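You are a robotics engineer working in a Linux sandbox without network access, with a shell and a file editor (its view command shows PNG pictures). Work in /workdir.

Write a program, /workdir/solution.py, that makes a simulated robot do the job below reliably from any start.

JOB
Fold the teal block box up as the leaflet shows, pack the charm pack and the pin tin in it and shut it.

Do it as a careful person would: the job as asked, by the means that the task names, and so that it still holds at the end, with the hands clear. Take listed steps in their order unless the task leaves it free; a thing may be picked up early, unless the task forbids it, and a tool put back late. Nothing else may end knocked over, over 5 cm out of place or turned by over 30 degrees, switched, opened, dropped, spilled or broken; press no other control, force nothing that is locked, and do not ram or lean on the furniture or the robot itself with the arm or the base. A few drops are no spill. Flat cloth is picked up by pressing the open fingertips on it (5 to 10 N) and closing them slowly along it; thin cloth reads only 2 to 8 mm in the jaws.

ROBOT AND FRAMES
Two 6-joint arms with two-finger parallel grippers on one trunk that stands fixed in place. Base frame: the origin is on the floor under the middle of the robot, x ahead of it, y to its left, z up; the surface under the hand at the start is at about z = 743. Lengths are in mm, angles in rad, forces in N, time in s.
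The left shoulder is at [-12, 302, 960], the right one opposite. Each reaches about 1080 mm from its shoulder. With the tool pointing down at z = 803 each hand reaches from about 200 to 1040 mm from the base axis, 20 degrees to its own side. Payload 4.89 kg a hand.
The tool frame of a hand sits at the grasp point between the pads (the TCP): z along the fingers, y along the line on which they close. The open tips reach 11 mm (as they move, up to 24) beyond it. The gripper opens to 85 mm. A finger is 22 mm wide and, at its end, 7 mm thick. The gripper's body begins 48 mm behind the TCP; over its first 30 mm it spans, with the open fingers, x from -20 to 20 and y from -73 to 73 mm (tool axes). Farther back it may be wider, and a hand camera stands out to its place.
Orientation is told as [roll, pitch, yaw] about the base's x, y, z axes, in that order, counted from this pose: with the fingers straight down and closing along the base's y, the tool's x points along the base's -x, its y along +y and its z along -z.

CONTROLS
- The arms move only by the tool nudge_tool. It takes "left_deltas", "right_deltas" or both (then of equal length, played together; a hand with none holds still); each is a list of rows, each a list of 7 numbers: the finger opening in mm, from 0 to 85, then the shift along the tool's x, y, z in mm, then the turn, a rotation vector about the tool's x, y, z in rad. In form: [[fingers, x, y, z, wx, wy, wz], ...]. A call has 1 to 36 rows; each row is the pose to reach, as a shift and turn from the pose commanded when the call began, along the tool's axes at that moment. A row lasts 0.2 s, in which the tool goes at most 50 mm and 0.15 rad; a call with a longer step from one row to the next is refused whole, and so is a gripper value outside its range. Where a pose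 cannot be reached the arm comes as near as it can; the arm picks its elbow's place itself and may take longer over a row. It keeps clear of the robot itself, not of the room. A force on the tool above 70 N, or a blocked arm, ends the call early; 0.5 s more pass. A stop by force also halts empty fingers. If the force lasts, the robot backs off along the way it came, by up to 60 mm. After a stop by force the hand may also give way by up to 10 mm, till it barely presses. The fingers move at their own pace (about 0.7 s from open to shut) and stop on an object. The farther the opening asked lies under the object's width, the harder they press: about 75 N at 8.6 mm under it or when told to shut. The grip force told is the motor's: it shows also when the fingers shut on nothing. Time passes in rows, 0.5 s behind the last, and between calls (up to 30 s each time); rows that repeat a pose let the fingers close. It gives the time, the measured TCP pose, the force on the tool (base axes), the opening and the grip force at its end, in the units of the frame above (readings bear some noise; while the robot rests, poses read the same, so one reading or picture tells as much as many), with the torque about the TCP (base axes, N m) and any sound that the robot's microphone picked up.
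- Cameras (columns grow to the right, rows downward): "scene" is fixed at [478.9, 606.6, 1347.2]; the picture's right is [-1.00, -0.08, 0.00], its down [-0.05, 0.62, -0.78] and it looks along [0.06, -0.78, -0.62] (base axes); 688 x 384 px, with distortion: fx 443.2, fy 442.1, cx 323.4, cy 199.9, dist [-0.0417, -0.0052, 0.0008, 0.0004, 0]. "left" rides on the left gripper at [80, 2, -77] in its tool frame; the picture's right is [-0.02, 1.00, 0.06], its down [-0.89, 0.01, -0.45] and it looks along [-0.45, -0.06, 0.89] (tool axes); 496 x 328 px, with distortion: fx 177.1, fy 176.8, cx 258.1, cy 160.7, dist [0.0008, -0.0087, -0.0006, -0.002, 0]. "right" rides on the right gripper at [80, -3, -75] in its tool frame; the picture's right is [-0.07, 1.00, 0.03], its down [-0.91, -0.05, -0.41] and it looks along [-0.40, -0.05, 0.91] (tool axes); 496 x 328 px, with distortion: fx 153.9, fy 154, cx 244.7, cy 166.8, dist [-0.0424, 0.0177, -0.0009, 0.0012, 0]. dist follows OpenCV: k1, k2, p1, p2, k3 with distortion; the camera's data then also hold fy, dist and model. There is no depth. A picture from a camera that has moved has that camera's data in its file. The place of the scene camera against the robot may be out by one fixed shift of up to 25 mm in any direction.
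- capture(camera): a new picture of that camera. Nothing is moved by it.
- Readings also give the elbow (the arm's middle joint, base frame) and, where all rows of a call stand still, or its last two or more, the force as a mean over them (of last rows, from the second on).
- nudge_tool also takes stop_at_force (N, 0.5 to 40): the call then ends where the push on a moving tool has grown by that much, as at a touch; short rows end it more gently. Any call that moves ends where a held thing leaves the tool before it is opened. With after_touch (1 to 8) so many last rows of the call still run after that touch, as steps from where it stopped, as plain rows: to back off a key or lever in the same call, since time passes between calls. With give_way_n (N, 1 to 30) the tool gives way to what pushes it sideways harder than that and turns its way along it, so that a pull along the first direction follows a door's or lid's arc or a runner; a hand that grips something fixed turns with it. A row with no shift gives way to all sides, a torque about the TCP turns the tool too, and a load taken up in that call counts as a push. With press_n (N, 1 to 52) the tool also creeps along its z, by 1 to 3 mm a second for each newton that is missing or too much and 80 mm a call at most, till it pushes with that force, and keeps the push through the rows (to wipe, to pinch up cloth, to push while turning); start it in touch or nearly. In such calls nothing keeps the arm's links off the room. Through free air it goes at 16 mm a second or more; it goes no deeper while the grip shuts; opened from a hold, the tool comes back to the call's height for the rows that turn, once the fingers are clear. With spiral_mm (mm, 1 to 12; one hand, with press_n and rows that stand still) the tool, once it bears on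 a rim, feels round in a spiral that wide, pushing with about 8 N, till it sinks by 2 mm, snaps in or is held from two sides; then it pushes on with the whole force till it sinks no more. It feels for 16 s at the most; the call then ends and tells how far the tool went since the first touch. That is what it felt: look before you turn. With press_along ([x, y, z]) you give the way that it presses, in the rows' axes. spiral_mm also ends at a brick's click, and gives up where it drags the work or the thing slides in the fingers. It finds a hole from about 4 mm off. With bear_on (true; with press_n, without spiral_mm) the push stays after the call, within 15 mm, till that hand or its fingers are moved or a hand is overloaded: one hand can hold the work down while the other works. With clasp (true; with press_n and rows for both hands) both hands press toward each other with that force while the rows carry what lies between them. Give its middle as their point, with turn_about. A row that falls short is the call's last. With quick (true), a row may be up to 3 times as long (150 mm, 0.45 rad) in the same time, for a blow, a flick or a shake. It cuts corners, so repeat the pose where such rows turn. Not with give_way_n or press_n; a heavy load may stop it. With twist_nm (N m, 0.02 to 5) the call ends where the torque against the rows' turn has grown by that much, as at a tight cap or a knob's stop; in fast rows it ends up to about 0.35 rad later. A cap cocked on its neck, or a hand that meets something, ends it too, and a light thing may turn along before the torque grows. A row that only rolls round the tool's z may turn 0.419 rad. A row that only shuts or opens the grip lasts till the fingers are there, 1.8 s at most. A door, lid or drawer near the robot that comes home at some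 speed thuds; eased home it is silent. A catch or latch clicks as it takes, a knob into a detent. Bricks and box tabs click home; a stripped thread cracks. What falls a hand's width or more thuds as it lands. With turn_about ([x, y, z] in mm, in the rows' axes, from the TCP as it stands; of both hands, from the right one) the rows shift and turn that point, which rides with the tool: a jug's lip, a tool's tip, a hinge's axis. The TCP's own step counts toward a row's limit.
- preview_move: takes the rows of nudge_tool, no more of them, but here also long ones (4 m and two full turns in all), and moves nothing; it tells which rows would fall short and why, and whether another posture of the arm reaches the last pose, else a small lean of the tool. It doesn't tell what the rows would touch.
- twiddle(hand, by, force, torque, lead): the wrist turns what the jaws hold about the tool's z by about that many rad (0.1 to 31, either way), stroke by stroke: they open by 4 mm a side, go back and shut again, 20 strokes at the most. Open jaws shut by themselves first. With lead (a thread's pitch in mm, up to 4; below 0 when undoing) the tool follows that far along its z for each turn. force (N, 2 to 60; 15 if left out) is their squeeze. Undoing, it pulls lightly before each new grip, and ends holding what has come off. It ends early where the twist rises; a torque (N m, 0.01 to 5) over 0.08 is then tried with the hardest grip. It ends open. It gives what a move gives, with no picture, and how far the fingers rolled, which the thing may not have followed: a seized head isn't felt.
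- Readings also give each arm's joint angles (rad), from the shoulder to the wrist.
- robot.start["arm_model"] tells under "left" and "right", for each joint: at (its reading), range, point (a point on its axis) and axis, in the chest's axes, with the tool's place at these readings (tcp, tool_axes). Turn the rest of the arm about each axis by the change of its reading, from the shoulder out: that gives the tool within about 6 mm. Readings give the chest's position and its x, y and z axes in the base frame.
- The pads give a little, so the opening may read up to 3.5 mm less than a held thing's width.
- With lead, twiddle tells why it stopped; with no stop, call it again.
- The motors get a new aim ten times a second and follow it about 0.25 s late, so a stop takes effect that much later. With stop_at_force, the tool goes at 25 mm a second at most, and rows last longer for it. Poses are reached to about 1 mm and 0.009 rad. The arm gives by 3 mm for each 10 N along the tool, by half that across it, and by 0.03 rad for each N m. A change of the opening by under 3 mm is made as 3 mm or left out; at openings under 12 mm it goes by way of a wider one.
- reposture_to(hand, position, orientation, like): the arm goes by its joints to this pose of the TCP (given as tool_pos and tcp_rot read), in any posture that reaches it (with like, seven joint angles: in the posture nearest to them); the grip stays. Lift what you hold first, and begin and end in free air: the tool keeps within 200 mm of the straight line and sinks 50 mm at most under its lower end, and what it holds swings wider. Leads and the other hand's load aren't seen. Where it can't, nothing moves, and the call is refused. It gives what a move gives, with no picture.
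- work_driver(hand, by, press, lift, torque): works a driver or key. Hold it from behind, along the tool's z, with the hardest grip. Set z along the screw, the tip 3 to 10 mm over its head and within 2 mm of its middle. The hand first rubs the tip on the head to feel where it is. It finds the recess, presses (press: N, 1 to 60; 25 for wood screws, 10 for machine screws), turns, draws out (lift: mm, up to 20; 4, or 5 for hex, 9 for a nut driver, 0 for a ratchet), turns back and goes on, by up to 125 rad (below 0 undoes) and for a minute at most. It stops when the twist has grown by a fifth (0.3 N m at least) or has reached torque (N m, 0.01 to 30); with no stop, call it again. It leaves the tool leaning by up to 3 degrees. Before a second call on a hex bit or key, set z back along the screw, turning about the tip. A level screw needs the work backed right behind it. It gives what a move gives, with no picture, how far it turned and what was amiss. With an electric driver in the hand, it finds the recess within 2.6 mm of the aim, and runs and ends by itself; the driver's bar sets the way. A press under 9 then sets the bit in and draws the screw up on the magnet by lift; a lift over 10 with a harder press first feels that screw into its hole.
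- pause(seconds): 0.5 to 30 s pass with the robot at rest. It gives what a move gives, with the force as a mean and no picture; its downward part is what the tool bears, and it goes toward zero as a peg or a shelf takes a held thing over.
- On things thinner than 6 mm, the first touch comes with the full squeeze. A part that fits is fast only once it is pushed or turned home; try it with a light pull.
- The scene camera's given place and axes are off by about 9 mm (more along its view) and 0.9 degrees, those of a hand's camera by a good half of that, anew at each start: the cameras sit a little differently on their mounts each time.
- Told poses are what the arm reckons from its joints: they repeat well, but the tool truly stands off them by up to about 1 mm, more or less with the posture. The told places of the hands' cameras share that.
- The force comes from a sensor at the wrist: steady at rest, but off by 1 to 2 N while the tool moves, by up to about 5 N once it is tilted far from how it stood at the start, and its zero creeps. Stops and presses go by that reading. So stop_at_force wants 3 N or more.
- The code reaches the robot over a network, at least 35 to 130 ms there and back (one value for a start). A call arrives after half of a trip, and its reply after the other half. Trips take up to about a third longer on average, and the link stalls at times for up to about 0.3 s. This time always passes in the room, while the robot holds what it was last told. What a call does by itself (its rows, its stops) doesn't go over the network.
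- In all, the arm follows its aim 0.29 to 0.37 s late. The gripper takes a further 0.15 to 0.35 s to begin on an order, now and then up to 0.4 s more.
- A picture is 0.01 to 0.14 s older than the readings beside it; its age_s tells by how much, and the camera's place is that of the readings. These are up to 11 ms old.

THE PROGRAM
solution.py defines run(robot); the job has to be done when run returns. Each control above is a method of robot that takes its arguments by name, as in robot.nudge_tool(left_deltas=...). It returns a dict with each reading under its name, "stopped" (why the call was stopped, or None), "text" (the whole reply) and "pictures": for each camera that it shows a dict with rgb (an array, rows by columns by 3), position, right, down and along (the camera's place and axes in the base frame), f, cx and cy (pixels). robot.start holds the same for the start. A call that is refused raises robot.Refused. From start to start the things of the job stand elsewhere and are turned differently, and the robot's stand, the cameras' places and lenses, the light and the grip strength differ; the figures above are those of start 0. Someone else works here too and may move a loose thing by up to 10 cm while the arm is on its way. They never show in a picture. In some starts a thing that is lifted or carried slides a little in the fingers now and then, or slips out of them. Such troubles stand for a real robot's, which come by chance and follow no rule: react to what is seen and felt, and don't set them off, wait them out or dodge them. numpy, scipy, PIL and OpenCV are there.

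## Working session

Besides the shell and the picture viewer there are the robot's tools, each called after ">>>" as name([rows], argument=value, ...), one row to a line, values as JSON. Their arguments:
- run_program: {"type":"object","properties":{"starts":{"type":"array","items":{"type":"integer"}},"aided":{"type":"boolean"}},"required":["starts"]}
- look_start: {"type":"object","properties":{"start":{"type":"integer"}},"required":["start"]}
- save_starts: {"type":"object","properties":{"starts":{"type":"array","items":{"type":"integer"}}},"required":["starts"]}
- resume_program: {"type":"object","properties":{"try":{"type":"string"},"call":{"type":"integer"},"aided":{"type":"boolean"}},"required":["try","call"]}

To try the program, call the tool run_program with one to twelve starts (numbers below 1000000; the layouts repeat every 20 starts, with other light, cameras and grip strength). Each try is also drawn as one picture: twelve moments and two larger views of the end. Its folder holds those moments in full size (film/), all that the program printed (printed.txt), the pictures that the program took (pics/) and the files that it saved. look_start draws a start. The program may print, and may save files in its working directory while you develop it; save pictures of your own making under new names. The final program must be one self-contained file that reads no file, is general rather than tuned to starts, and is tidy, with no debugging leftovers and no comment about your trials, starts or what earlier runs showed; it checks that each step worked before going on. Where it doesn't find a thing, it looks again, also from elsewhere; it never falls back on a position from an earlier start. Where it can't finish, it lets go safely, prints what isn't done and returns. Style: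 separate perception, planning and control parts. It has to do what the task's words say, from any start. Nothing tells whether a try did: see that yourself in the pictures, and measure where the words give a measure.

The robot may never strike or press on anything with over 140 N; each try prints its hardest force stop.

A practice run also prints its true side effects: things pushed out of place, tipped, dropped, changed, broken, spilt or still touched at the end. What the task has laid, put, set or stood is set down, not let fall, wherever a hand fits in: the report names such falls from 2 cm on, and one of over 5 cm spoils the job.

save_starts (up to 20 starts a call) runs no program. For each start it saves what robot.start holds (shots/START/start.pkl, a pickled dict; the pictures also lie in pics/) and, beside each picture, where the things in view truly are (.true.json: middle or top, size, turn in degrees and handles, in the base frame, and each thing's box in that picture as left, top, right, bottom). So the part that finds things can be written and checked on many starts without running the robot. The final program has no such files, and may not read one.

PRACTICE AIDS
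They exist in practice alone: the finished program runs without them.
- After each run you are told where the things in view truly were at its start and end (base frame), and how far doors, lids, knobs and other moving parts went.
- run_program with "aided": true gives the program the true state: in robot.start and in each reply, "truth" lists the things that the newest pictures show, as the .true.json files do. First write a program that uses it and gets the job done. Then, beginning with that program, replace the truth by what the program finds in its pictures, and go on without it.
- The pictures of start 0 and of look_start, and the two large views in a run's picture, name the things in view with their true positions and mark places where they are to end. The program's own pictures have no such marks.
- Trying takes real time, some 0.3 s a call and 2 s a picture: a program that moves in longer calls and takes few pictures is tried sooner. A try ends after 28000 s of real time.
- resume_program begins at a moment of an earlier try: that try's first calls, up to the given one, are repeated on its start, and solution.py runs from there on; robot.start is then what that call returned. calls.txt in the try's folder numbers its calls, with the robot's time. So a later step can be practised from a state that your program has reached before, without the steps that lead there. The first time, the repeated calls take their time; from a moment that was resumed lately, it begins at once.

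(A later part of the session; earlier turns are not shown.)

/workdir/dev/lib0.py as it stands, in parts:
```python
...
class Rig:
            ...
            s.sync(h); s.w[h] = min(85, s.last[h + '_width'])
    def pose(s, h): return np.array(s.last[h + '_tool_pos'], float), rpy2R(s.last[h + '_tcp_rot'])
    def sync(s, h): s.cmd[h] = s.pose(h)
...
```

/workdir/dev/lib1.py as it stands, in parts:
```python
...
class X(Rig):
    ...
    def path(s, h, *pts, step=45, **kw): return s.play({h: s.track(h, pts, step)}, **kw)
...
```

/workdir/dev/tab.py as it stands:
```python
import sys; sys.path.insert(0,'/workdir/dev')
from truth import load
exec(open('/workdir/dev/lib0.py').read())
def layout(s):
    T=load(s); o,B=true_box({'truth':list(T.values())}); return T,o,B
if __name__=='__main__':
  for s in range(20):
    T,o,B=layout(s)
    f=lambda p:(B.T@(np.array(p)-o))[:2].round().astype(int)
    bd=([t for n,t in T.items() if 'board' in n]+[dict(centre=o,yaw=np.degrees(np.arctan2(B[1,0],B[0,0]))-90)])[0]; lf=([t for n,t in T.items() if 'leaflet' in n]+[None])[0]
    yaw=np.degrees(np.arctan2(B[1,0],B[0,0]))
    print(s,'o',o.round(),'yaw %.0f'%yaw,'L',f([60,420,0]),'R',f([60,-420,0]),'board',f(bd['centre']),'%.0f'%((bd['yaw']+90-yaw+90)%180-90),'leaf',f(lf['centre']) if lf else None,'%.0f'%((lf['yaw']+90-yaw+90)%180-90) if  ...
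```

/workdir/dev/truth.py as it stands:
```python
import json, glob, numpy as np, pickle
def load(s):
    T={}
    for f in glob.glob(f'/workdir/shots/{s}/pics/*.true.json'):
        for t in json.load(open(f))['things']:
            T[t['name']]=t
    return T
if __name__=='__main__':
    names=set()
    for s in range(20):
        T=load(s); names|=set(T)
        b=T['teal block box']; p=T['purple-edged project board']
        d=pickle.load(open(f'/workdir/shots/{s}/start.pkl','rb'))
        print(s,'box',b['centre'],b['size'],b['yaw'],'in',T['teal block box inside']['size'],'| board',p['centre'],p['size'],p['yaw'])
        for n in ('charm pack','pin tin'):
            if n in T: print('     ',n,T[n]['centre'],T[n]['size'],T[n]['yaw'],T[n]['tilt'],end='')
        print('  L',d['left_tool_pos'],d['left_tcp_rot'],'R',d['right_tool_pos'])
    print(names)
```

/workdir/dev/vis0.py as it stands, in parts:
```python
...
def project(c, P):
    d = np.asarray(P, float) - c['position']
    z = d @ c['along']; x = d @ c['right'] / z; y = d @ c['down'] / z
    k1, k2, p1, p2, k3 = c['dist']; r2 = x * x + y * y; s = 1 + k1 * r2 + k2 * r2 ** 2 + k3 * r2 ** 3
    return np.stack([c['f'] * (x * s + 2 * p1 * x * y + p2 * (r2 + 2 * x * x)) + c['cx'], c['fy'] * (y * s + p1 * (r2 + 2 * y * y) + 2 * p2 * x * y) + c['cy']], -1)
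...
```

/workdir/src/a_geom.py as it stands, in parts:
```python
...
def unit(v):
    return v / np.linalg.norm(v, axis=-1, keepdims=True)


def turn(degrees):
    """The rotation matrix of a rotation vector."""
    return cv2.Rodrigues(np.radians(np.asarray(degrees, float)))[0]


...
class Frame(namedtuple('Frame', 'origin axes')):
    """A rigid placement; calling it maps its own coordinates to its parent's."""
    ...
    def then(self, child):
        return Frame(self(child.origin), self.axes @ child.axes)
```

View /workdir/dev/m1.png

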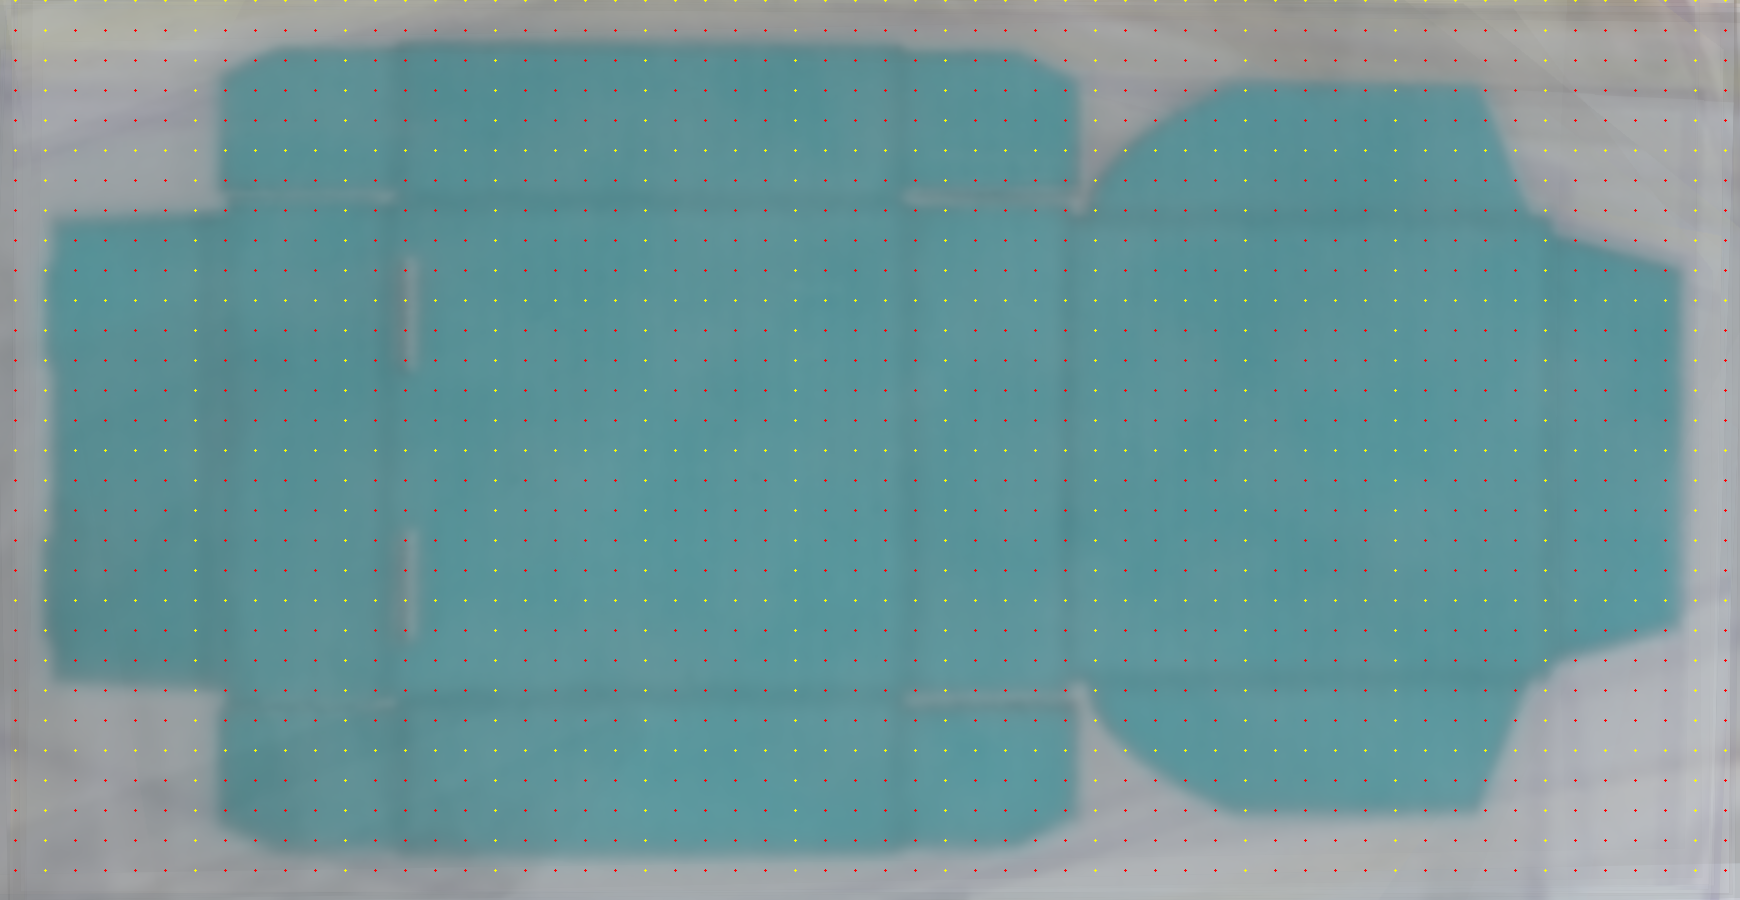

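```bash
cd /workdir && cat > src/b_model.py <<'EOF'
# ---------------------------------------------------------------------------------- the box
# Box frame: the origin is under the middle of the bottom, u runs across, v toward the lid, z up.

CARD = 3.0
SIDE_U, SIDE_EDGE = 81.5, 135.5
EAR_V = 83.1
FRONT_V, TOP_V, INNER_V, INNER_EDGE = -86.5, -139.5, -146.3, -197.7
BACK_V, LID_V, FLAP_V, FLAP_EDGE = 86.5, 139.6, 302.7, 346.5
WING_U, WING_EDGE = 77.0, 121.0
WALL = LID_V - BACK_V
LID = FLAP_V - LID_V
RIM = WALL + CARD

Panel = namedtuple('Panel', 'parent hinge outward outline')


def make_panels():
    """The panels of the flat blank, each after the one it is hinged to."""
    def mirrored(*half):
        return list(half) + [(-u, v) for u, v in reversed(half)]

    panels = {
        'bottom': (None, (0, 0), (0, 1), mirrored((SIDE_U, FRONT_V), (SIDE_U, BACK_V))),
        'front': ('bottom', (0, FRONT_V), (0, -1), mirrored((82.5, TOP_V), (82.5, FRONT_V))),
        'top': ('front', (0, TOP_V), (0, -1), mirrored((80, INNER_V), (80, TOP_V))),
        'inner': ('top', (0, INNER_V), (0, -1),
                  mirrored((27, INNER_EDGE), (29, INNER_EDGE - CARD), (61, INNER_EDGE - CARD),
                           (63, INNER_EDGE), (77.3, INNER_EDGE), (79.5, INNER_V))),
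        'back': ('bottom', (0, BACK_V), (0, 1), mirrored((82.5, BACK_V), (82.5, LID_V))),
        'lid': ('back', (0, LID_V), (0, 1), mirrored((WING_U, LID_V), (WING_U, FLAP_V))),
        'flap': ('lid', (0, FLAP_V), (0, 1), mirrored((71.5, FLAP_V), (60, FLAP_EDGE)))}
    ear = np.array([(85, EAR_V), (134.2, EAR_V), (134.2, 124.5), (125, 143), (85, 143)])
    wing = np.array([(WING_U, 146), (87, 150.5), (100, 160.5), (112, 175.5), (WING_EDGE, 194.5),
                     (WING_EDGE, 278), (WING_U, 295)])
    side = np.array([(SIDE_U, -EAR_V), (SIDE_EDGE, -EAR_V), (SIDE_EDGE, EAR_V), (SIDE_U, EAR_V)])
    for su in (-1, 1):
        panels['side', su] = ('bottom', (su * SIDE_U, 0), (su, 0), side * (su, 1))
        panels['wing', su] = ('lid', (su * WING_U, 0), (su, 0), wing * (su, 1))
        for sv in (-1, 1):
            panels['ear', su, sv] = (('side', su), (0, sv * EAR_V), (0, sv), ear * (su, sv))
    return {name: Panel(parent, vec(hinge, CARD / 2), vec(outward, 0), np.array(outline, float))
            for name, (parent, hinge, outward, outline) in panels.items()}


def outline_samples(outline, pitch=7.0):
    """Points along an outline, clear of its corners, and the outward direction at each."""
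    points, normals = [], []
    for a, b in zip(outline, np.roll(outline, -1, axis=0)):
        count = int(np.linalg.norm(b - a) / pitch)
        normal = unit(vec((b - a)[1], (a - b)[0]))
        normal *= np.sign(normal @ (a - outline.mean(0)))
        points += [a + (b - a) * (k + 0.5) / count for k in range(count)]
        normals += [normal] * count
    return np.array(points), np.array(normals)


def surface_samples(outline, pitch=9.0):
    """Points that cover the area of an outline."""
    low, high = outline.min(0), outline.max(0)
    grid = product(*(np.linspace(a, b, int((b - a) / pitch) + 2) for a, b in zip(low, high)))
    return np.array([p for p in grid if cv2.pointPolygonTest(np.float32(outline), p, True) > -1])


def at_height(points, z):
    return np.c_[points, np.full(len(points), z)]


PANELS = make_panels()
EDGES = {name: outline_samples(panel.outline) for name, panel in PANELS.items()}
SURFACES = {name: surface_samples(panel.outline) for name, panel in PANELS.items()}


class Box(dict):
    """The state of the box: its place (x, y, z, yaw) and the angle of each panel's crease."""

    @classmethod
    def flat(cls, x, y, z, yaw):
        return cls({name: 0.0 for name in PANELS}, x=x, y=y, z=z, yaw=yaw)

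    def changed(self, values):
        return Box({**self, **values})

    def frame(self):
        return Frame(vec(self['x'], self['y'], self['z']), turn(UP * self['yaw']))

    def placements(self):
        """For each panel, the frame that takes it from the flat blank to the room."""
        frames = {None: self.frame()}
        for name, panel in PANELS.items():
            axes = turn(vec(panel.outward[1], -panel.outward[0], 0) * self[name])
            frames[name] = frames[panel.parent].then(Frame(panel.hinge - axes @ panel.hinge, axes))
        return frames

    def raised_points(self):
        """Points in the room on those parts of the card that stand up from the board."""
        frames = self.placements()
        points = np.vstack([frames[name](at_height(SURFACES[name], CARD / 2)) for name in PANELS])
        return points[points[:, 2] > self['z'] + 12]


# ---------------------------------------------------------------------------------- the arms

TOOL_AT_ZERO = np.diag([-1.0, 1.0, -1.0])
TIP_HALF_WIDTH, TIP_THICKNESS = 11.0, 6.0
OPEN = 85.0

Pose = namedtuple('Pose', 'origin axes width')


def tip_length(width):
    """How far the fingertips reach beyond the TCP at this opening."""
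    return np.sqrt(57.5 ** 2 - (width / 2 - 5.7) ** 2) - 33


def tip_of(pose):
    return pose.origin + pose.axes[:, 2] * tip_length(pose.width)


def hand_balls(pose, with_camera=True):
    """Balls (x, y, z, radius) that cover a hand."""
    tip, half = tip_length(pose.width), pose.width / 2
    side = [(0, half + 4, tip - 11, 12), (0, half + 6, tip - 27, 13), (0, 0.75 * half + 16, tip - 45, 18),
            (0, 0.4 * half + 32, tip - 62, 19), (0, 0.2 * half + 44, -58, 20), (0, 14, -52, 22),
            (-42, 12, -101, 26)]
    middle = [(0, 0, -90, 40), (0, 0, -125, 40)]
    if with_camera:
        side.append((84, 10, -98, 29))
        middle.append((50, 0, -115, 22))
    balls = np.array(side + [(x, -y, z, r) for x, y, z, r in side] + middle, float)
    return np.c_[Frame(*pose[:2])(balls[:, :3]), balls[:, 3]]


class Arm:
    """The kinematics of one arm, elbow up. The left arm is worked out as a mirrored right one."""

    REAL_JOINTS = [0, 1, 3, 4, 5, 6]

    def __init__(self, start, hand):
        model = start['arm_model'][hand]
        base, shoulder, elbow, wrist, knee, centre = np.array(model['point'])[self.REAL_JOINTS]
        across = unit(shoulder - base)
        self.limits = np.array(model['range'])[self.REAL_JOINTS]
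        self.mirror = vec(1, -np.sign(base[1]), 1)
        self.base = base + start['chest position']
        self.shoulder_offset, self.forearm_offset, self.wrist_offset = (
            (point - base) @ across for point in (shoulder, wrist, centre))
        self.upper = np.linalg.norm(np.cross(elbow - shoulder, across))
        self.fore = np.linalg.norm(wrist - elbow)
        self.link = np.linalg.norm(centre - knee)
        self.tool = np.linalg.norm(model['tcp'] - centre)

    def solve(self, origin, along):
        """Joint angles 1 to 5, the arm's skeleton, and the tool's x with joint 6 at zero."""
        along = along * self.mirror
        centre = (origin - self.base) * self.mirror - self.tool * along
        q1 = np.arctan2(centre[1], centre[0]) - np.arcsin(min(1, self.wrist_offset / np.hypot(*centre[:2])))
        ahead, across = vec(np.cos(q1), np.sin(q1), 0), vec(-np.sin(q1), np.cos(q1), 0)
        q5 = np.arccos(along @ across)
        pitch = np.arctan2(-along[2], along @ ahead)
        link = np.sin(pitch) * ahead + np.cos(pitch) * UP
        knee = centre - self.link * link
        span = (knee @ ahead) ** 2 + knee[2] ** 2
        q3 = np.arccos(np.clip((span - self.upper ** 2 - self.fore ** 2) / (2 * self.upper * self.fore), -1, 1))
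        q2 = (np.arctan2(knee @ ahead, knee[2])
              - np.arctan2(self.fore * np.sin(q3), self.upper + self.fore * np.cos(q3)))
        elbow = self.upper * (np.sin(q2) * ahead + np.cos(q2) * UP)
        wrist = knee - (self.wrist_offset - self.forearm_offset) * across
        bones = [(self.shoulder_offset * across, elbow + self.shoulder_offset * across, 62),
                 (elbow + (self.shoulder_offset + 20) * across, elbow + self.forearm_offset * across, 62),
                 (elbow + self.forearm_offset * across, wrist, 46),
                 (wrist - 22 * across, knee, 46),
                 (knee - 22 * link, centre, 46),
                 (centre - 22 * along, centre + 85 * along, 46)]
        bones = [(self.base + a * self.mirror, self.base + b * self.mirror, r) for a, b, r in bones]
        return vec(q1, q2, q3, q2 + q3 + np.pi / 2 - pitch, q5), bones, -link * self.mirror

    def roll(self, pose):
        """How far the last joint is turned from the middle of its range, about the tool's z."""
        zero = self.solve(pose.origin, pose.axes[:, 2])[2]
        return np.arctan2(-zero @ pose.axes[:, 1], zero @ pose.axes[:, 0])

    def rolled(self, origin, along, roll):
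        """The tool's axes when it points along a direction with the last joint turned by roll."""
        x = turn(along * np.degrees(roll)) @ self.solve(origin, along)[2]
        return np.c_[x, np.cross(along, x), along]

    def reaches(self, pose):
        """Whether a pose lies well within the joints' ranges, with the elbow still bent."""
        joints = vec(self.solve(pose.origin, pose.axes[:, 2])[0], self.roll(pose))
        return bool(np.all(joints > self.limits[:, 0] + (0.1, 0.1, 0.45, 0.1, 0.1, 0.15))
                    and np.all(joints < self.limits[:, 1] - 0.15))

    def balls(self, pose, with_camera=True):
        """Balls (x, y, z, radius) that cover the arm and its hand."""
        parts = [hand_balls(pose, with_camera)]
        for a, b, radius in self.solve(pose.origin, pose.axes[:, 2])[1]:
            centres = np.linspace(a, b, int(np.linalg.norm(b - a) / (0.8 * radius)) + 2)
            parts.append(np.c_[centres, np.full(len(centres), radius)])
        return np.vstack(parts)


EOF
cat > src/c_percept.py <<'EOF'
# ---------------------------------------------------------------------------------- perception

def read_pose(reply, hand):
    axes = Rotation.from_euler('xyz', reply[hand + '_tcp_rot']).as_matrix() @ TOOL_AT_ZERO
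    return Pose(vec(reply[hand + '_tool_pos']), axes, float(np.clip(reply[hand + '_width'], 0, OPEN)))


class View:
    """An undistorted picture, with its camera and the pixels that the robot doesn't hide."""

    NEAREST = 25.0

    def __init__(self, name, picture, mount, robot_balls):
        self.name = name
        self.lens = np.array([[picture['f'], 0, picture['cx']],
                              [0, picture.get('fy', picture['f']), picture['cy']], [0, 0, 1]])
        self.told = Frame(vec(picture['position']), Rotation.from_matrix(
            np.c_[picture['right'], picture['down'], picture['along']]).as_matrix())
        self.remount(mount)
        rgb = np.ascontiguousarray(picture['rgb'], np.float32)
        self.shape = rgb.shape[:2]
        maps = cv2.initUndistortRectifyMap(self.lens, vec(picture.get('dist', np.zeros(5))), None,
                                           self.lens, self.shape[::-1], cv2.CV_32FC1)
        self.rgb = cv2.GaussianBlur(cv2.remap(rgb, *maps, cv2.INTER_LINEAR), (0, 0), 0.7)
        covered = cv2.remap(np.ones(self.shape, np.float32), *maps, cv2.INTER_LINEAR) > 0.99
        self.clear = covered & ~self.hidden_by(robot_balls)
        red, green, blue = cv2.split(self.rgb)
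        self.tealness = green - red
        self.teal = (self.tealness > 0.2 * (green + red) + 3) & (blue < 1.7 * green) & (blue > 0.6 * green)

    def remount(self, mount):
        """Corrects the camera's told place by a shift and a turn in its own axes."""
        self.camera = self.told.then(Frame(mount[:3], turn(mount[3:])))

    def rays(self, pixels):
        flat = (np.asarray(pixels, float) - self.lens[:2, 2]) / np.diag(self.lens)[:2]
        return unit(at_height(flat, 1.0)) @ self.camera.axes.T

    def hidden_by(self, balls):
        rows, columns = np.mgrid[1.5:self.shape[0]:4, 1.5:self.shape[1]:4]
        offsets = balls[:, :3] - self.camera.origin
        reach = np.sqrt(np.maximum(1, (offsets ** 2).sum(1) - (balls[:, 3] + 4) ** 2))
        hit = (self.rays(np.c_[columns.ravel(), rows.ravel()]) @ offsets.T > reach).any(1)
        hit = cv2.dilate(np.uint8(hit.reshape(rows.shape)), np.ones((3, 3), np.uint8))
        return cv2.resize(hit, self.shape[::-1], interpolation=cv2.INTER_NEAREST) > 0

    def project(self, points):
        """Pixels of points in the room; those behind the camera land far outside the picture."""
        local = self.camera.local(points)
        depth = local[..., 2:]
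        pixels = local[..., :2] / np.maximum(depth, 1) * np.diag(self.lens)[:2] + self.lens[:2, 2]
        return np.where(depth > self.NEAREST - 1, pixels, -1e4)

    def on_plane(self, pixels, z):
        rays = self.rays(pixels)
        return self.camera.origin + rays * ((z - self.camera.origin[2]) / np.minimum(rays[:, 2:], -1e-3))

    def sample(self, image, pixels):
        """An image's values at an array of pixels, and zero outside it."""
        pixels = np.float32(np.clip(pixels, -99, 9999))
        grid = pixels.reshape(len(pixels), -1, 2)
        return cv2.remap(np.float32(image), grid, None, cv2.INTER_LINEAR).reshape(pixels.shape[:-1])

    def render(self, polygons):
        """The pixels that flat polygons in the room cover."""
        mask = np.zeros(self.shape, np.uint8)
        for polygon in polygons:
            depth = self.camera.local(polygon)[:, 2] - self.NEAREST
            kept = []
            for a, b, da, db in zip(polygon, np.roll(polygon, -1, axis=0), depth, np.roll(depth, -1)):
                kept += [a] * int(da > 0) + ([a + (b - a) * da / (da - db)] if da * db < 0 else [])
            if kept:
                cv2.fillPoly(mask, [np.int32(self.project(np.array(kept)) * 8)], 1, shift=3)
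        return mask

    def face_heights(self, frames):
        """For each panel, the height in the flat blank of the face that is turned to the camera."""
        return {name: CARD * (frames[name].local(self.camera.origin)[2] > CARD / 2) for name in PANELS}

    def silhouette(self, box):
        frames = box.placements()
        heights = self.face_heights(frames)
        mask = self.render(frames[name](at_height(PANELS[name].outline, heights[name])) for name in PANELS)
        return cv2.morphologyEx(mask, cv2.MORPH_CLOSE, np.ones((3, 3), np.uint8)) > 0


def mismatch(views, box):
    """The area (in pixels at 1 mm each) over which the box's silhouette and the teal pixels differ."""
    total = 0.0
    for view in views:
        scale = min(2.0, np.linalg.norm(view.camera.origin - box.frame().origin) / view.lens[0, 0])
        total += scale ** 2 * np.count_nonzero((view.silhouette(box) ^ view.teal) & view.clear)
    return total


def find_blank(views, z):
    """Searches the plane at height z for the flat blank. Gives the box and the share of it that is seen."""
    cell, corner = 6.0, vec(-100, -900)
    grid = corner + cell * np.moveaxis(np.mgrid[0:240, 0:300], 0, -1)
    points = np.dstack([grid, np.full(grid.shape[:2], z + CARD)])
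    votes, weight = 0, 1e-3
    for view in views:
        pixels = view.project(points)
        seen = view.sample(view.clear, pixels)
        votes = votes + seen * (2 * view.sample(view.teal, pixels) - 1)
        weight = weight + seen
    half = 66
    evidence = np.pad(np.float32(votes / weight), half)
    best = (-np.inf, None)
    for yaw in range(0, 360, 3):
        shape = np.zeros((2 * half + 1,) * 2, np.float32)
        for panel in PANELS.values():
            cells = panel.outline @ turn(UP * yaw)[:2, :2].T / cell + half
            cv2.fillPoly(shape, [np.int32(cells[:, ::-1] * 8)], 1, shift=3)
        _, score, _, place = cv2.minMaxLoc(cv2.matchTemplate(evidence, shape / shape.sum(), cv2.TM_CCORR))
        if score > best[0]:
            best = (score, Box.flat(*(corner + cell * vec(place[::-1])), z, yaw))
    return best[1], best[0]


class EdgeMatch:
    """The points of the box's silhouette in one view, each matched with the nearest teal edge."""

    def __init__(self, view, box, radius):
        self.view = view
        frames = box.placements()
        heights = view.face_heights(frames)
        self.flat = {name: at_height(EDGES[name][0], heights[name]) for name in PANELS}
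        self.kept = slice(None)
        points = self.points(frames)
        outward = np.vstack([at_height(EDGES[name][1], 0) @ frames[name].axes.T for name in PANELS])
        sideways = np.vstack([np.cross(UP, at_height(EDGES[name][1], 0)) @ frames[name].axes.T for name in PANELS])
        pixels = view.project(points)
        normals = unit((view.project(points + sideways) - pixels)[:, ::-1] * (1, -1) + 1e-9)
        normals *= np.sign(((view.project(points + outward) - pixels) * normals).sum(1))[:, None]
        scale = np.maximum(view.camera.local(points)[:, 2], 1) / view.lens[0, 0]

        def along(image, offsets):
            return view.sample(image, pixels[:, None] + normals[:, None] * np.asarray(offsets)[..., None])

        model = view.silhouette(box)
        visible = ((along(model, [2.5, 4.5]) < 0.3).all(1) & (along(model, [-2, -4]) > 0.7).all(1)
                   & (along(view.clear, [-4, 0, 4]) > 0.99).all(1))
        offsets = np.arange(-40, 40.1, 0.5)
        teal = along(view.teal, offsets) > 0.5
        middles = offsets[:-1] + 0.25
        distance = np.where(teal[:, :-1] & ~teal[:, 1:], np.abs(middles), np.inf)
        shift = middles[distance.argmin(1)]
        window = np.arange(-3.5, 3.6, 0.5)
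        for _ in range(2):
            profile = along(view.tealness, shift[:, None] + window)
            inside, outside = profile[:, :2].mean(1), profile[:, -2:].mean(1)
            share = np.clip((profile - outside[:, None]) / np.maximum(inside - outside, 1)[:, None], 0, 1)
            shift += np.clip(share.mean(1) - 0.5, -0.2, 0.2) * len(window) * 0.5
        self.kept = (visible & (distance.min(1) < 2 + radius / scale) & (inside - outside > 8)
                     & (along(view.clear, shift[:, None] + 3)[:, 0] > 0.99))
        self.expected = int(visible.sum())
        self.normals, self.scale = normals[self.kept], scale[self.kept]
        self.found = (pixels + normals * shift[:, None])[self.kept]

    def points(self, frames):
        return np.vstack([frames[name](self.flat[name]) for name in PANELS])[self.kept]

    def errors(self, frames):
        """How far the model's points lie from their edges, in units of the expected scatter."""
        pixels = ((self.view.project(self.points(frames)) - self.found) * self.normals).sum(1)
        return pixels / np.hypot(0.4, 0.6 / self.scale)


def fit_box(views, box, freedom, mounts=None, radii=(14, 8, 5, 3, 3)):
    """Fits the box to the teal edges in some views.

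    freedom gives the expected error of each value of the box that may change. With mounts, the
    cameras' seats are fitted too, in place. Gives the box and the share of its edges that match.
    """
    cameras = sorted({view.name for view in views}) if mounts else []
    spread = vec(list(freedom.values()), *[(5, 5, 5, 0.5, 0.5, 0.5) if name in HANDS else (15, 15, 15, 1, 1, 1)
                                           for name in cameras])
    prior = vec([box[key] for key in freedom], np.zeros(6 * len(cameras)))
    values = vec(prior[:len(freedom)], *[mounts[name] for name in cameras])

    def apply(values):
        for name, mount in zip(cameras, values[len(freedom):].reshape(-1, 6)):
            mounts[name] = mount
        for view in views if cameras else []:
            view.remount(mounts[view.name])
        return box.changed(dict(zip(freedom, values)))

    def errors(values):
        frames = apply(values).placements()
        return np.hstack([match.errors(frames) for match in matches])

    for radius in radii:
        state = apply(values)
        matches = [EdgeMatch(view, state, radius) for view in views]
        residual = errors(values)
        slopes = np.column_stack([(errors(values + 0.01 * step) - residual) / 0.01 for step in np.diag(spread)])
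        offset, step = (values - prior) / spread, np.zeros(len(values))
        for _ in range(6):
            weights = 0.25 / (1 + ((residual + slopes @ step) / (0.5 * radius)) ** 2)
            step = -np.linalg.solve(slopes.T * weights @ slopes + np.eye(len(values)),
                                    slopes.T * weights @ residual + offset)
        values = values + step * spread
    matched = np.count_nonzero(np.abs(errors(values)) < 2.5)
    return apply(values), matched / max(40, sum(match.expected for match in matches))


EOF
cat > dev/env.py <<'EOF'
import sys, glob, pickle, time; sys.path.insert(0,'/workdir/dev')
from tab import layout
for f in sorted(glob.glob('/workdir/src/*.py')): exec(compile(open(f).read(),f,'exec'))
np.set_printoptions(suppress=True, precision=1, linewidth=220)
def start(s): return pickle.load(open(f'/workdir/shots/{s}/start.pkl','rb'))
def mkviews(arms, rep, pics, mounts=None):
    return [View(n,p,np.zeros(6) if mounts is None else mounts[n],np.vstack([arms[h].balls(read_pose(rep,h),h!=n) for h in HANDS])) for n,p in pics.items()]
def draw(v, box=None, k=1):
    im=(255*(np.clip(v.rgb,0,255)/255)**.7).astype(np.uint8)[...,::-1].copy()
    im[~v.clear]=im[~v.clear]*.75+np.array([0,0,60])
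    im=cv2.resize(im,None,fx=k,fy=k,interpolation=cv2.INTER_CUBIC)
    P=lambda p:tuple(np.int32((p+.5)*k))
    if box is not None:
        m=EdgeMatch(v,box,3); fr=box.placements(); e=m.errors(fr)
        for p,q in zip(v.project(m.points(fr)),e): cv2.circle(im,P(p),1 if k>1 else 0,(0,255,0) if abs(q)<2.5 else (0,0,255),-1)
    return im
def sheet(ims, cols, out='/workdir/dev/m1.png', scale=1):
    h=max(i.shape[0] for i in ims); w=max(i.shape[1] for i in ims); M=np.zeros((-(-len(ims)//cols)*h,cols*w,3),np.uint8)
    for k,i in enumerate(ims): r,c=divmod(k,cols); M[r*h:r*h+i.shape[0],c*w:c*w+i.shape[1]]=i
    cv2.imwrite(out,cv2.resize(M,None,fx=scale,fy=scale,interpolation=cv2.INTER_AREA))
EOF
cat > dev/t1.py <<'EOF'
exec(open('/workdir/dev/env.py').read())
ims=[]
for s in range(20):
    d=start(s); T,o,B=layout(s); arms={h:Arm(d,h) for h in HANDS}; t0=time.time()
    if s<2:
        for h in HANDS:
            p=read_pose(d,h); print(arms[h].solve(p.origin,p.axes[:,2])[0].round(3).tolist(),round(arms[h].roll(p),3),d[h+'_joint angles'])
    views=mkviews(arms,d,d['pictures']); b,sc=find_blank(views,750); t1=time.time()
    mounts={n:np.zeros(6) for n in d['pictures']}
    b2,q=fit_box(views,b,dict(x=20,y=20,z=10,yaw=5),mounts,(25,18,12,8,5,3,3))
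    yaw=np.degrees(np.arctan2(B[1,0],B[0,0])); e=lambda b:vec(b.frame().origin-o,(b['yaw']-yaw+180)%360-180)
    print(s,'%.2f'%sc,e(b),'%.2f'%q,e(b2),'%.1f %.1f'%(t1-t0,time.time()-t1))
    if s in(0,1,8): ims+=[draw(v,b2) for v in views]
sheet(ims,3)
EOF
python dev/t1.py
```

```text
[0.549, 0.44, 1.626, 2.064, 1.57] -0.549 [0.55, 0.45, 0.0, 1.339, 1.787, 1.571, 0.55]
[-0.65, -0.765, 2.496, 1.733, 1.571] -0.648 [-0.651, -0.653, 0.0, 2.206, 1.555, 1.571, -0.649]
0 0.85 [-2.1 14.3 -2.   3. ] 0.99 [ 4.4  4.8 -1.8  0.6] 0.2 0.2
[0.439, 0.324, 1.78, 2.104, 1.571] -0.439 [0.438, 0.325, 0.0, 1.503, 1.826, 1.571, 0.438]
[-0.166, -0.065, 2.282, 2.217, 1.571] -0.166 [-0.166, -0.096, 0.0, 2.019, 1.922, 1.571, -0.164]
1 0.82 [ 4.2  1.8  0.  -0.8] 0.98 [ 3.  -2.9 -3.8  0. ] 0.2 0.2
2 0.84 [-7.1 -3.4  5.  -0.4] 0.96 [ 1.2  2.5 -1.4  0.1] 0.2 0.2
3 0.85 [-1.4 -8.8 -1.  -2. ] 0.99 [ 2.3  1.3 -0.4  0.2] 0.2 0.2
4 0.80 [-20.3   7.9  11.    1.6] 0.98 [-5.1 -1.6  2.3  0.4] 0.2 0.2
5 0.90 [ 7.4 -4.5 -1.   0.3] 1.00 [ 5.9 -0.7 -1.7  0.4] 0.2 0.2
6 0.87 [ 5.7  2.1 -7.  -1.9] 0.98 [ 3.1  2.1 -2.7  0.2] 0.1 0.2
7 0.87 [-11.   -4.8   7.   -1.2] 1.00 [ 2.2 -0.9  3.1  0.1] 0.2 0.2
8 0.89 [-3.6  2.5 -4.  -0.2] 0.98 [-4.4  6.   0.2 -0.4] 0.2 0.2
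9 0.79 [ 4.8 22.6  7.   2.4] 0.96 [ 1.6 -1.1  1.9 -0. ] 0.2 0.2
10 0.92 [-8.4 -5.7 -2.  -1.1] 0.97 [0.7 2.3 1.7 0.4] 0.2 0.2
11 0.86 [-1.1  1.8  6.   0. ] 1.00 [ 1.  -3.2  2.8  0.1] 0.2 0.2
12 0.83 [ 7.7 -2.2  2.   0.8] 0.98 [ 3.7 -4.7 -4.9  0.1] 0.2 0.2
13 0.84 [ 4.8 10.7 -3.   1.2] 1.00 [3.8 1.  1.1 0.1] 0.2 0.2
14 0.79 [ 14.3 -18.4  -8.   -1.3] 0.97 [ 2.2  3.2  1.  -0. ] 0.2 0.2
15 0.78 [ 7.3 -0.1  9.   0.7] 0.98 [ 0.9 -2.4 -1.4 -0.1] 0.1 0.2
16 0.90 [ 6.9  1.6 -9.   1.1] 0.99 [ 3.   1.8 -4.1  0.2] 0.2 0.2
17 0.88 [10.5 -6.7 -5.   0.9] 0.99 [ 1.8 -2.   3.5  0.4] 0.1 0.2
18 0.83 [ 2. -7.  9.  2.] 0.97 [-1.5  3.4 -5.1 -0.1] 0.1 0.2
19 0.77 [-13.4   1.7   2.   -0.1] 0.97 [ 0.5 -0.9 -6.9  0.1] 0.2 0.2
```

View /workdir/dev/m1.png

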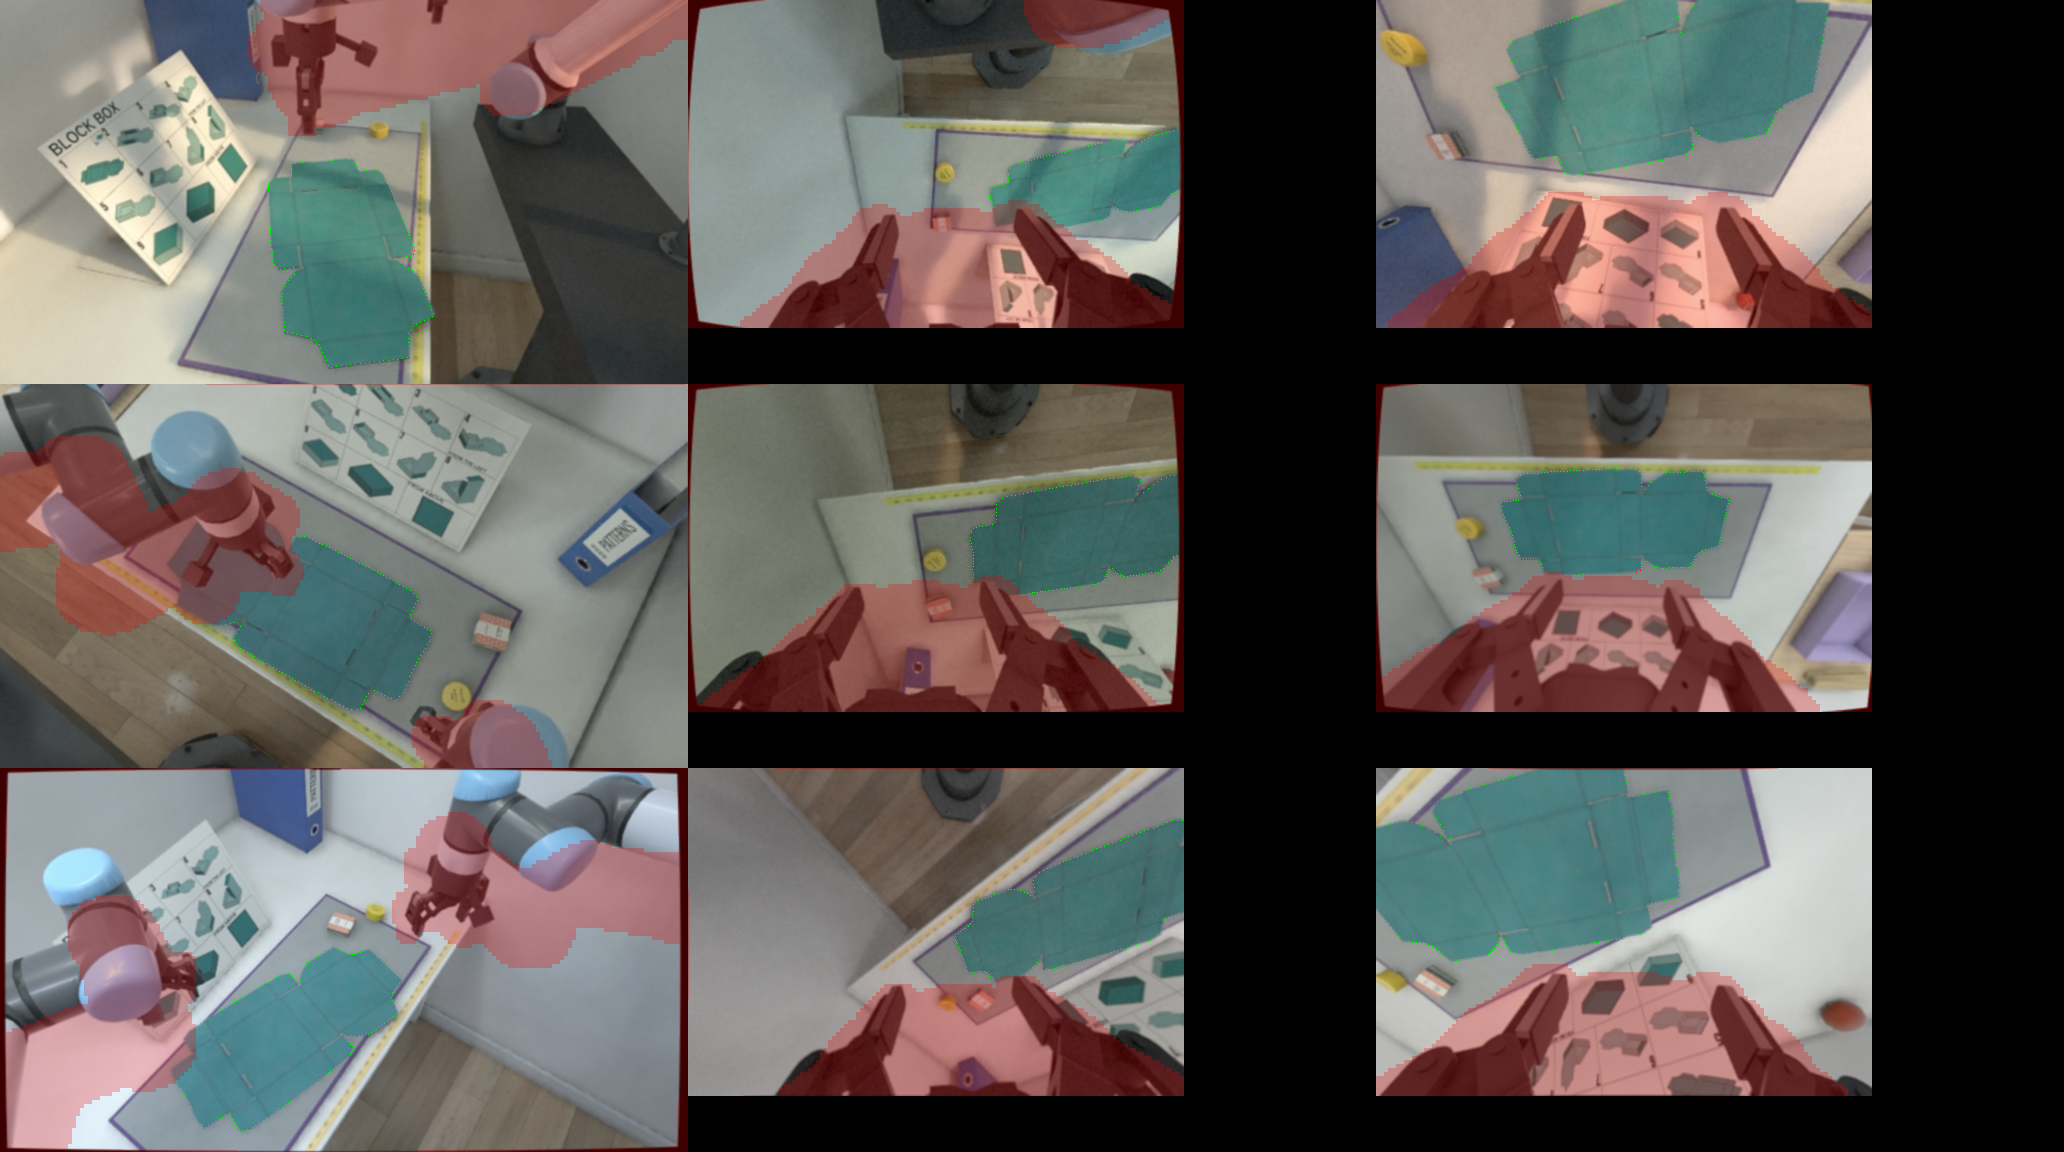

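```bash
cd /workdir && python - <<'EOF'
import re
p='src/b_model.py'; s=open(p).read()
s=s.replace("""        base, shoulder, elbow, wrist, knee, centre = np.array(model['point'])[self.REAL_JOINTS]
        across = unit(shoulder - base)
""","""        base, shoulder, elbow, wrist, knee, flange = np.array(model['point'])[self.REAL_JOINTS]
        across, along = unit(shoulder - base), unit(vec(model['axis'][-1]))
        centre = flange + along * ((knee - flange) @ along)
""")
open(p,'w').write(s)
EOF
sed -i 's/if s in(0,1,8): ims+=\[draw(v,b2) for v in views\]/if s in(1,8,12): ims+=[draw(v,b2) for v in views[:2]]/; s/^sheet(ims,3)/sheet(ims,2)/' dev/t1.py; python dev/t1.py | head -6
cat > dev/t2.py <<'EOF'
exec(open('/workdir/dev/env.py').read())
# residual per outline segment (mm, + = real edge lies outside the model)
names=[(n,i) for n in PANELS for i in range(len(EDGES[n][0]))]; R=[[] for _ in names]; px=[]
for s in range(20):
    d=start(s); arms={h:Arm(d,h) for h in HANDS}
    views=mkviews(arms,d,d['pictures']); b,sc=find_blank(views,750); mounts={n:np.zeros(6) for n in d['pictures']}
    b2,q=fit_box(views,b,dict(x=20,y=20,z=10,yaw=5),mounts,(25,18,12,8,5,3,3))
    for v in views:
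        m=EdgeMatch(v,b2,3); e=-((v.project(m.points(b2.placements()))-m.found)*m.normals).sum(1)
        if len(e): px.append((round(float(np.mean(e)),2),round(float(np.std(e)),2)))
        for i,x,sc in zip(np.flatnonzero(m.kept),e,m.scale):
            if sc<2.6: R[i].append(x*sc)
print(px)
from itertools import groupby
for k,g in groupby(range(len(names)),lambda i:(names[i][0],tuple(EDGES[names[i][0]][1][names[i][1]].round(2)))):
    r=sum((R[i] for i in g),[])
    if len(r)>15: print(k,len(r),'%.2f'%np.median(r),end=' | ')
EOF
python dev/t2.py
```

```text
[0.549, 0.45, 1.338, 1.786, 1.57] -0.549 [0.55, 0.45, 0.0, 1.339, 1.787, 1.571, 0.55]
[-0.65, -0.653, 2.207, 1.556, 1.571] -0.648 [-0.651, -0.653, 0.0, 2.206, 1.555, 1.571, -0.649]
0 0.85 [-2.1 14.3 -2.   3. ] 0.99 [ 4.4  4.8 -1.8  0.6] 0.2 0.2
[0.439, 0.323, 1.503, 1.826, 1.571] -0.439 [0.438, 0.325, 0.0, 1.503, 1.826, 1.571, 0.438]
[-0.166, -0.097, 2.019, 1.922, 1.571] -0.166 [-0.166, -0.096, 0.0, 2.019, 1.922, 1.571, -0.164]
1 0.82 [4.2 7.8 0.  2.2] 0.99 [ 4.1 -3.2 -3.6  0. ] 0.2 0.2
[(-0.01, 0.58), (0.01, 0.3), (-0.08, 0.48), (-0.01, 0.29), (0.01, 0.28), (-0.14, 0.46), (0.01, 0.56), (-0.1, 0.22), (-0.09, 0.43), (-0.02, 0.31), (0.02, 0.27), (-0.09, 0.46), (-0.05, 0.29), (0.02, 0.29), (-0.1, 0.42), (-0.08, 0.44), (-0.03, 0.25), (-0.04, 0.26), (0.06, 0.37), (0.0, 0.3), (-0.14, 0.51), (-0.04, 0.3), (-0.01, 0.24), (-0.05, 0.49), (0.03, 0.33), (0.03, 0.64), (-0.03, 0.38), (-0.03, 0.58), (-0.12, 0.28), (-0.12, 0.53), (-0.04, 0.35), (-0.01, 0.22), (-0.18, 0.57), (0.02, 0.3), (-0.0, 0.25), (-0.06, 0.4), (-0.03, 0.38), (-0.05, 0.19), (-0.14, 0.55), (0.02, 0.29), (-0.04, 0.23), (-0.02, 0.27), (0.0, 0.52), (-0.08, 0.26), (-0.05, 0.44), (-0.05, 0.48), (-0.01, 0.23), (-0.12, 0.47), (0.03, 0.38), (0.01, 0.37), (-0.02, 0.38),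 (0.01, 0.37), (-0.0, 0.27), (-0.04, 0.3), (-0.01, 0.53), (-0.06, 0.27), (-0.13, 0.5), (0.01, 0.33), (-0.02, 0.29), (0.01, 0.63)]
('inner', (np.float64(0.0), np.float64(-1.0))) 188 0.26 | ('inner', (np.float64(1.0), np.float64(-0.04))) 207 -0.72 | ('inner', (np.float64(-1.0), np.float64(-0.04))) 242 -0.56 | ('inner', (np.float64(0.0), np.float64(-1.0))) 436 0.29 | ('lid', (np.float64(1.0), np.float64(0.0))) 37 0.24 | ('lid', (np.float64(0.0), np.float64(1.0))) 51 0.13 | ('lid', (np.float64(-1.0), np.float64(0.0))) 36 0.58 | ('flap', (np.float64(0.97), np.float64(0.25))) 165 0.44 | ('flap', (np.float64(0.0), np.float64(1.0))) 488 0.11 | ('flap', (np.float64(-0.97), np.float64(0.25))) 160 0.37 | (('side', -1), (np.float64(-1.0), np.float64(-0.0))) 965 -0.29 | (('wing', -1), (np.float64(-0.61), np.float64(-0.79))) 62 0.82 | (('wing', -1), (np.float64(-0.78), np.float64(-0.62))) 78 0.23 | (('wing', -1), (np.float64(-0.9), np.float64(-0.43))) 112 0.03 | (('wing', -1), (np.float64(-1.0), np.float64(-0.0))) 344 1.03 | (('wing', -1), (np.float64(-0.36), np.float64(0.93))) 166 0.83 | (('ear', -1, -1), (np.float64(-1.0), np.float64(0.0))) 196 -0.48 | (('ear', -1, -1), (np.float64(-0.9), np.float64(-0.45))) 75 -1.02 | (('ear', -1, -1), (np.float64(0.0), np.float64(-1.0))) 174 -0.17 | (('ear', -1, 1), (np.float64(-1.0), np.float64(-0.0))) 200 -1.00 | (('ear', -1, 1), (np.float64(-0.9), np.float64(0.45))) 80 -1.55 | (('ear', -1, 1), (np.float64(-0.0), np.float64(1.0))) 157 0.09 | (('side', 1), (np.float64(1.0), np.float64(0.0))) 686 -0.35 | (('wing', 1), (np.float64(0.61), np.float64(-0.79))) 57 0.67 | (('wing', 1), (np.float64(0.78), np.float64(-0.62))) 71 0.29 | (('wing', 1), (np.float64(0.9), np.float64(-0.43))) 102 0.10 | (('wing', 1), (np.float64(1.0), np.float64(0.0))) 325 0.85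 | (('wing', 1), (np.float64(0.36), np.float64(0.93))) 173 0.50 | (('ear', 1, -1), (np.float64(1.0), np.float64(-0.0))) 128 -0.61 | (('ear', 1, -1), (np.float64(0.9), np.float64(-0.45))) 50 -0.90 | (('ear', 1, -1), (np.float64(-0.0), np.float64(-1.0))) 130 0.27 | (('ear', 1, 1), (np.float64(1.0), np.float64(0.0))) 168 -1.16 | (('ear', 1, 1), (np.float64(0.9), np.float64(0.45))) 67 -1.72 | (('ear', 1, 1), (np.float64(0.0), np.float64(1.0))) 139 -0.35 | 
```

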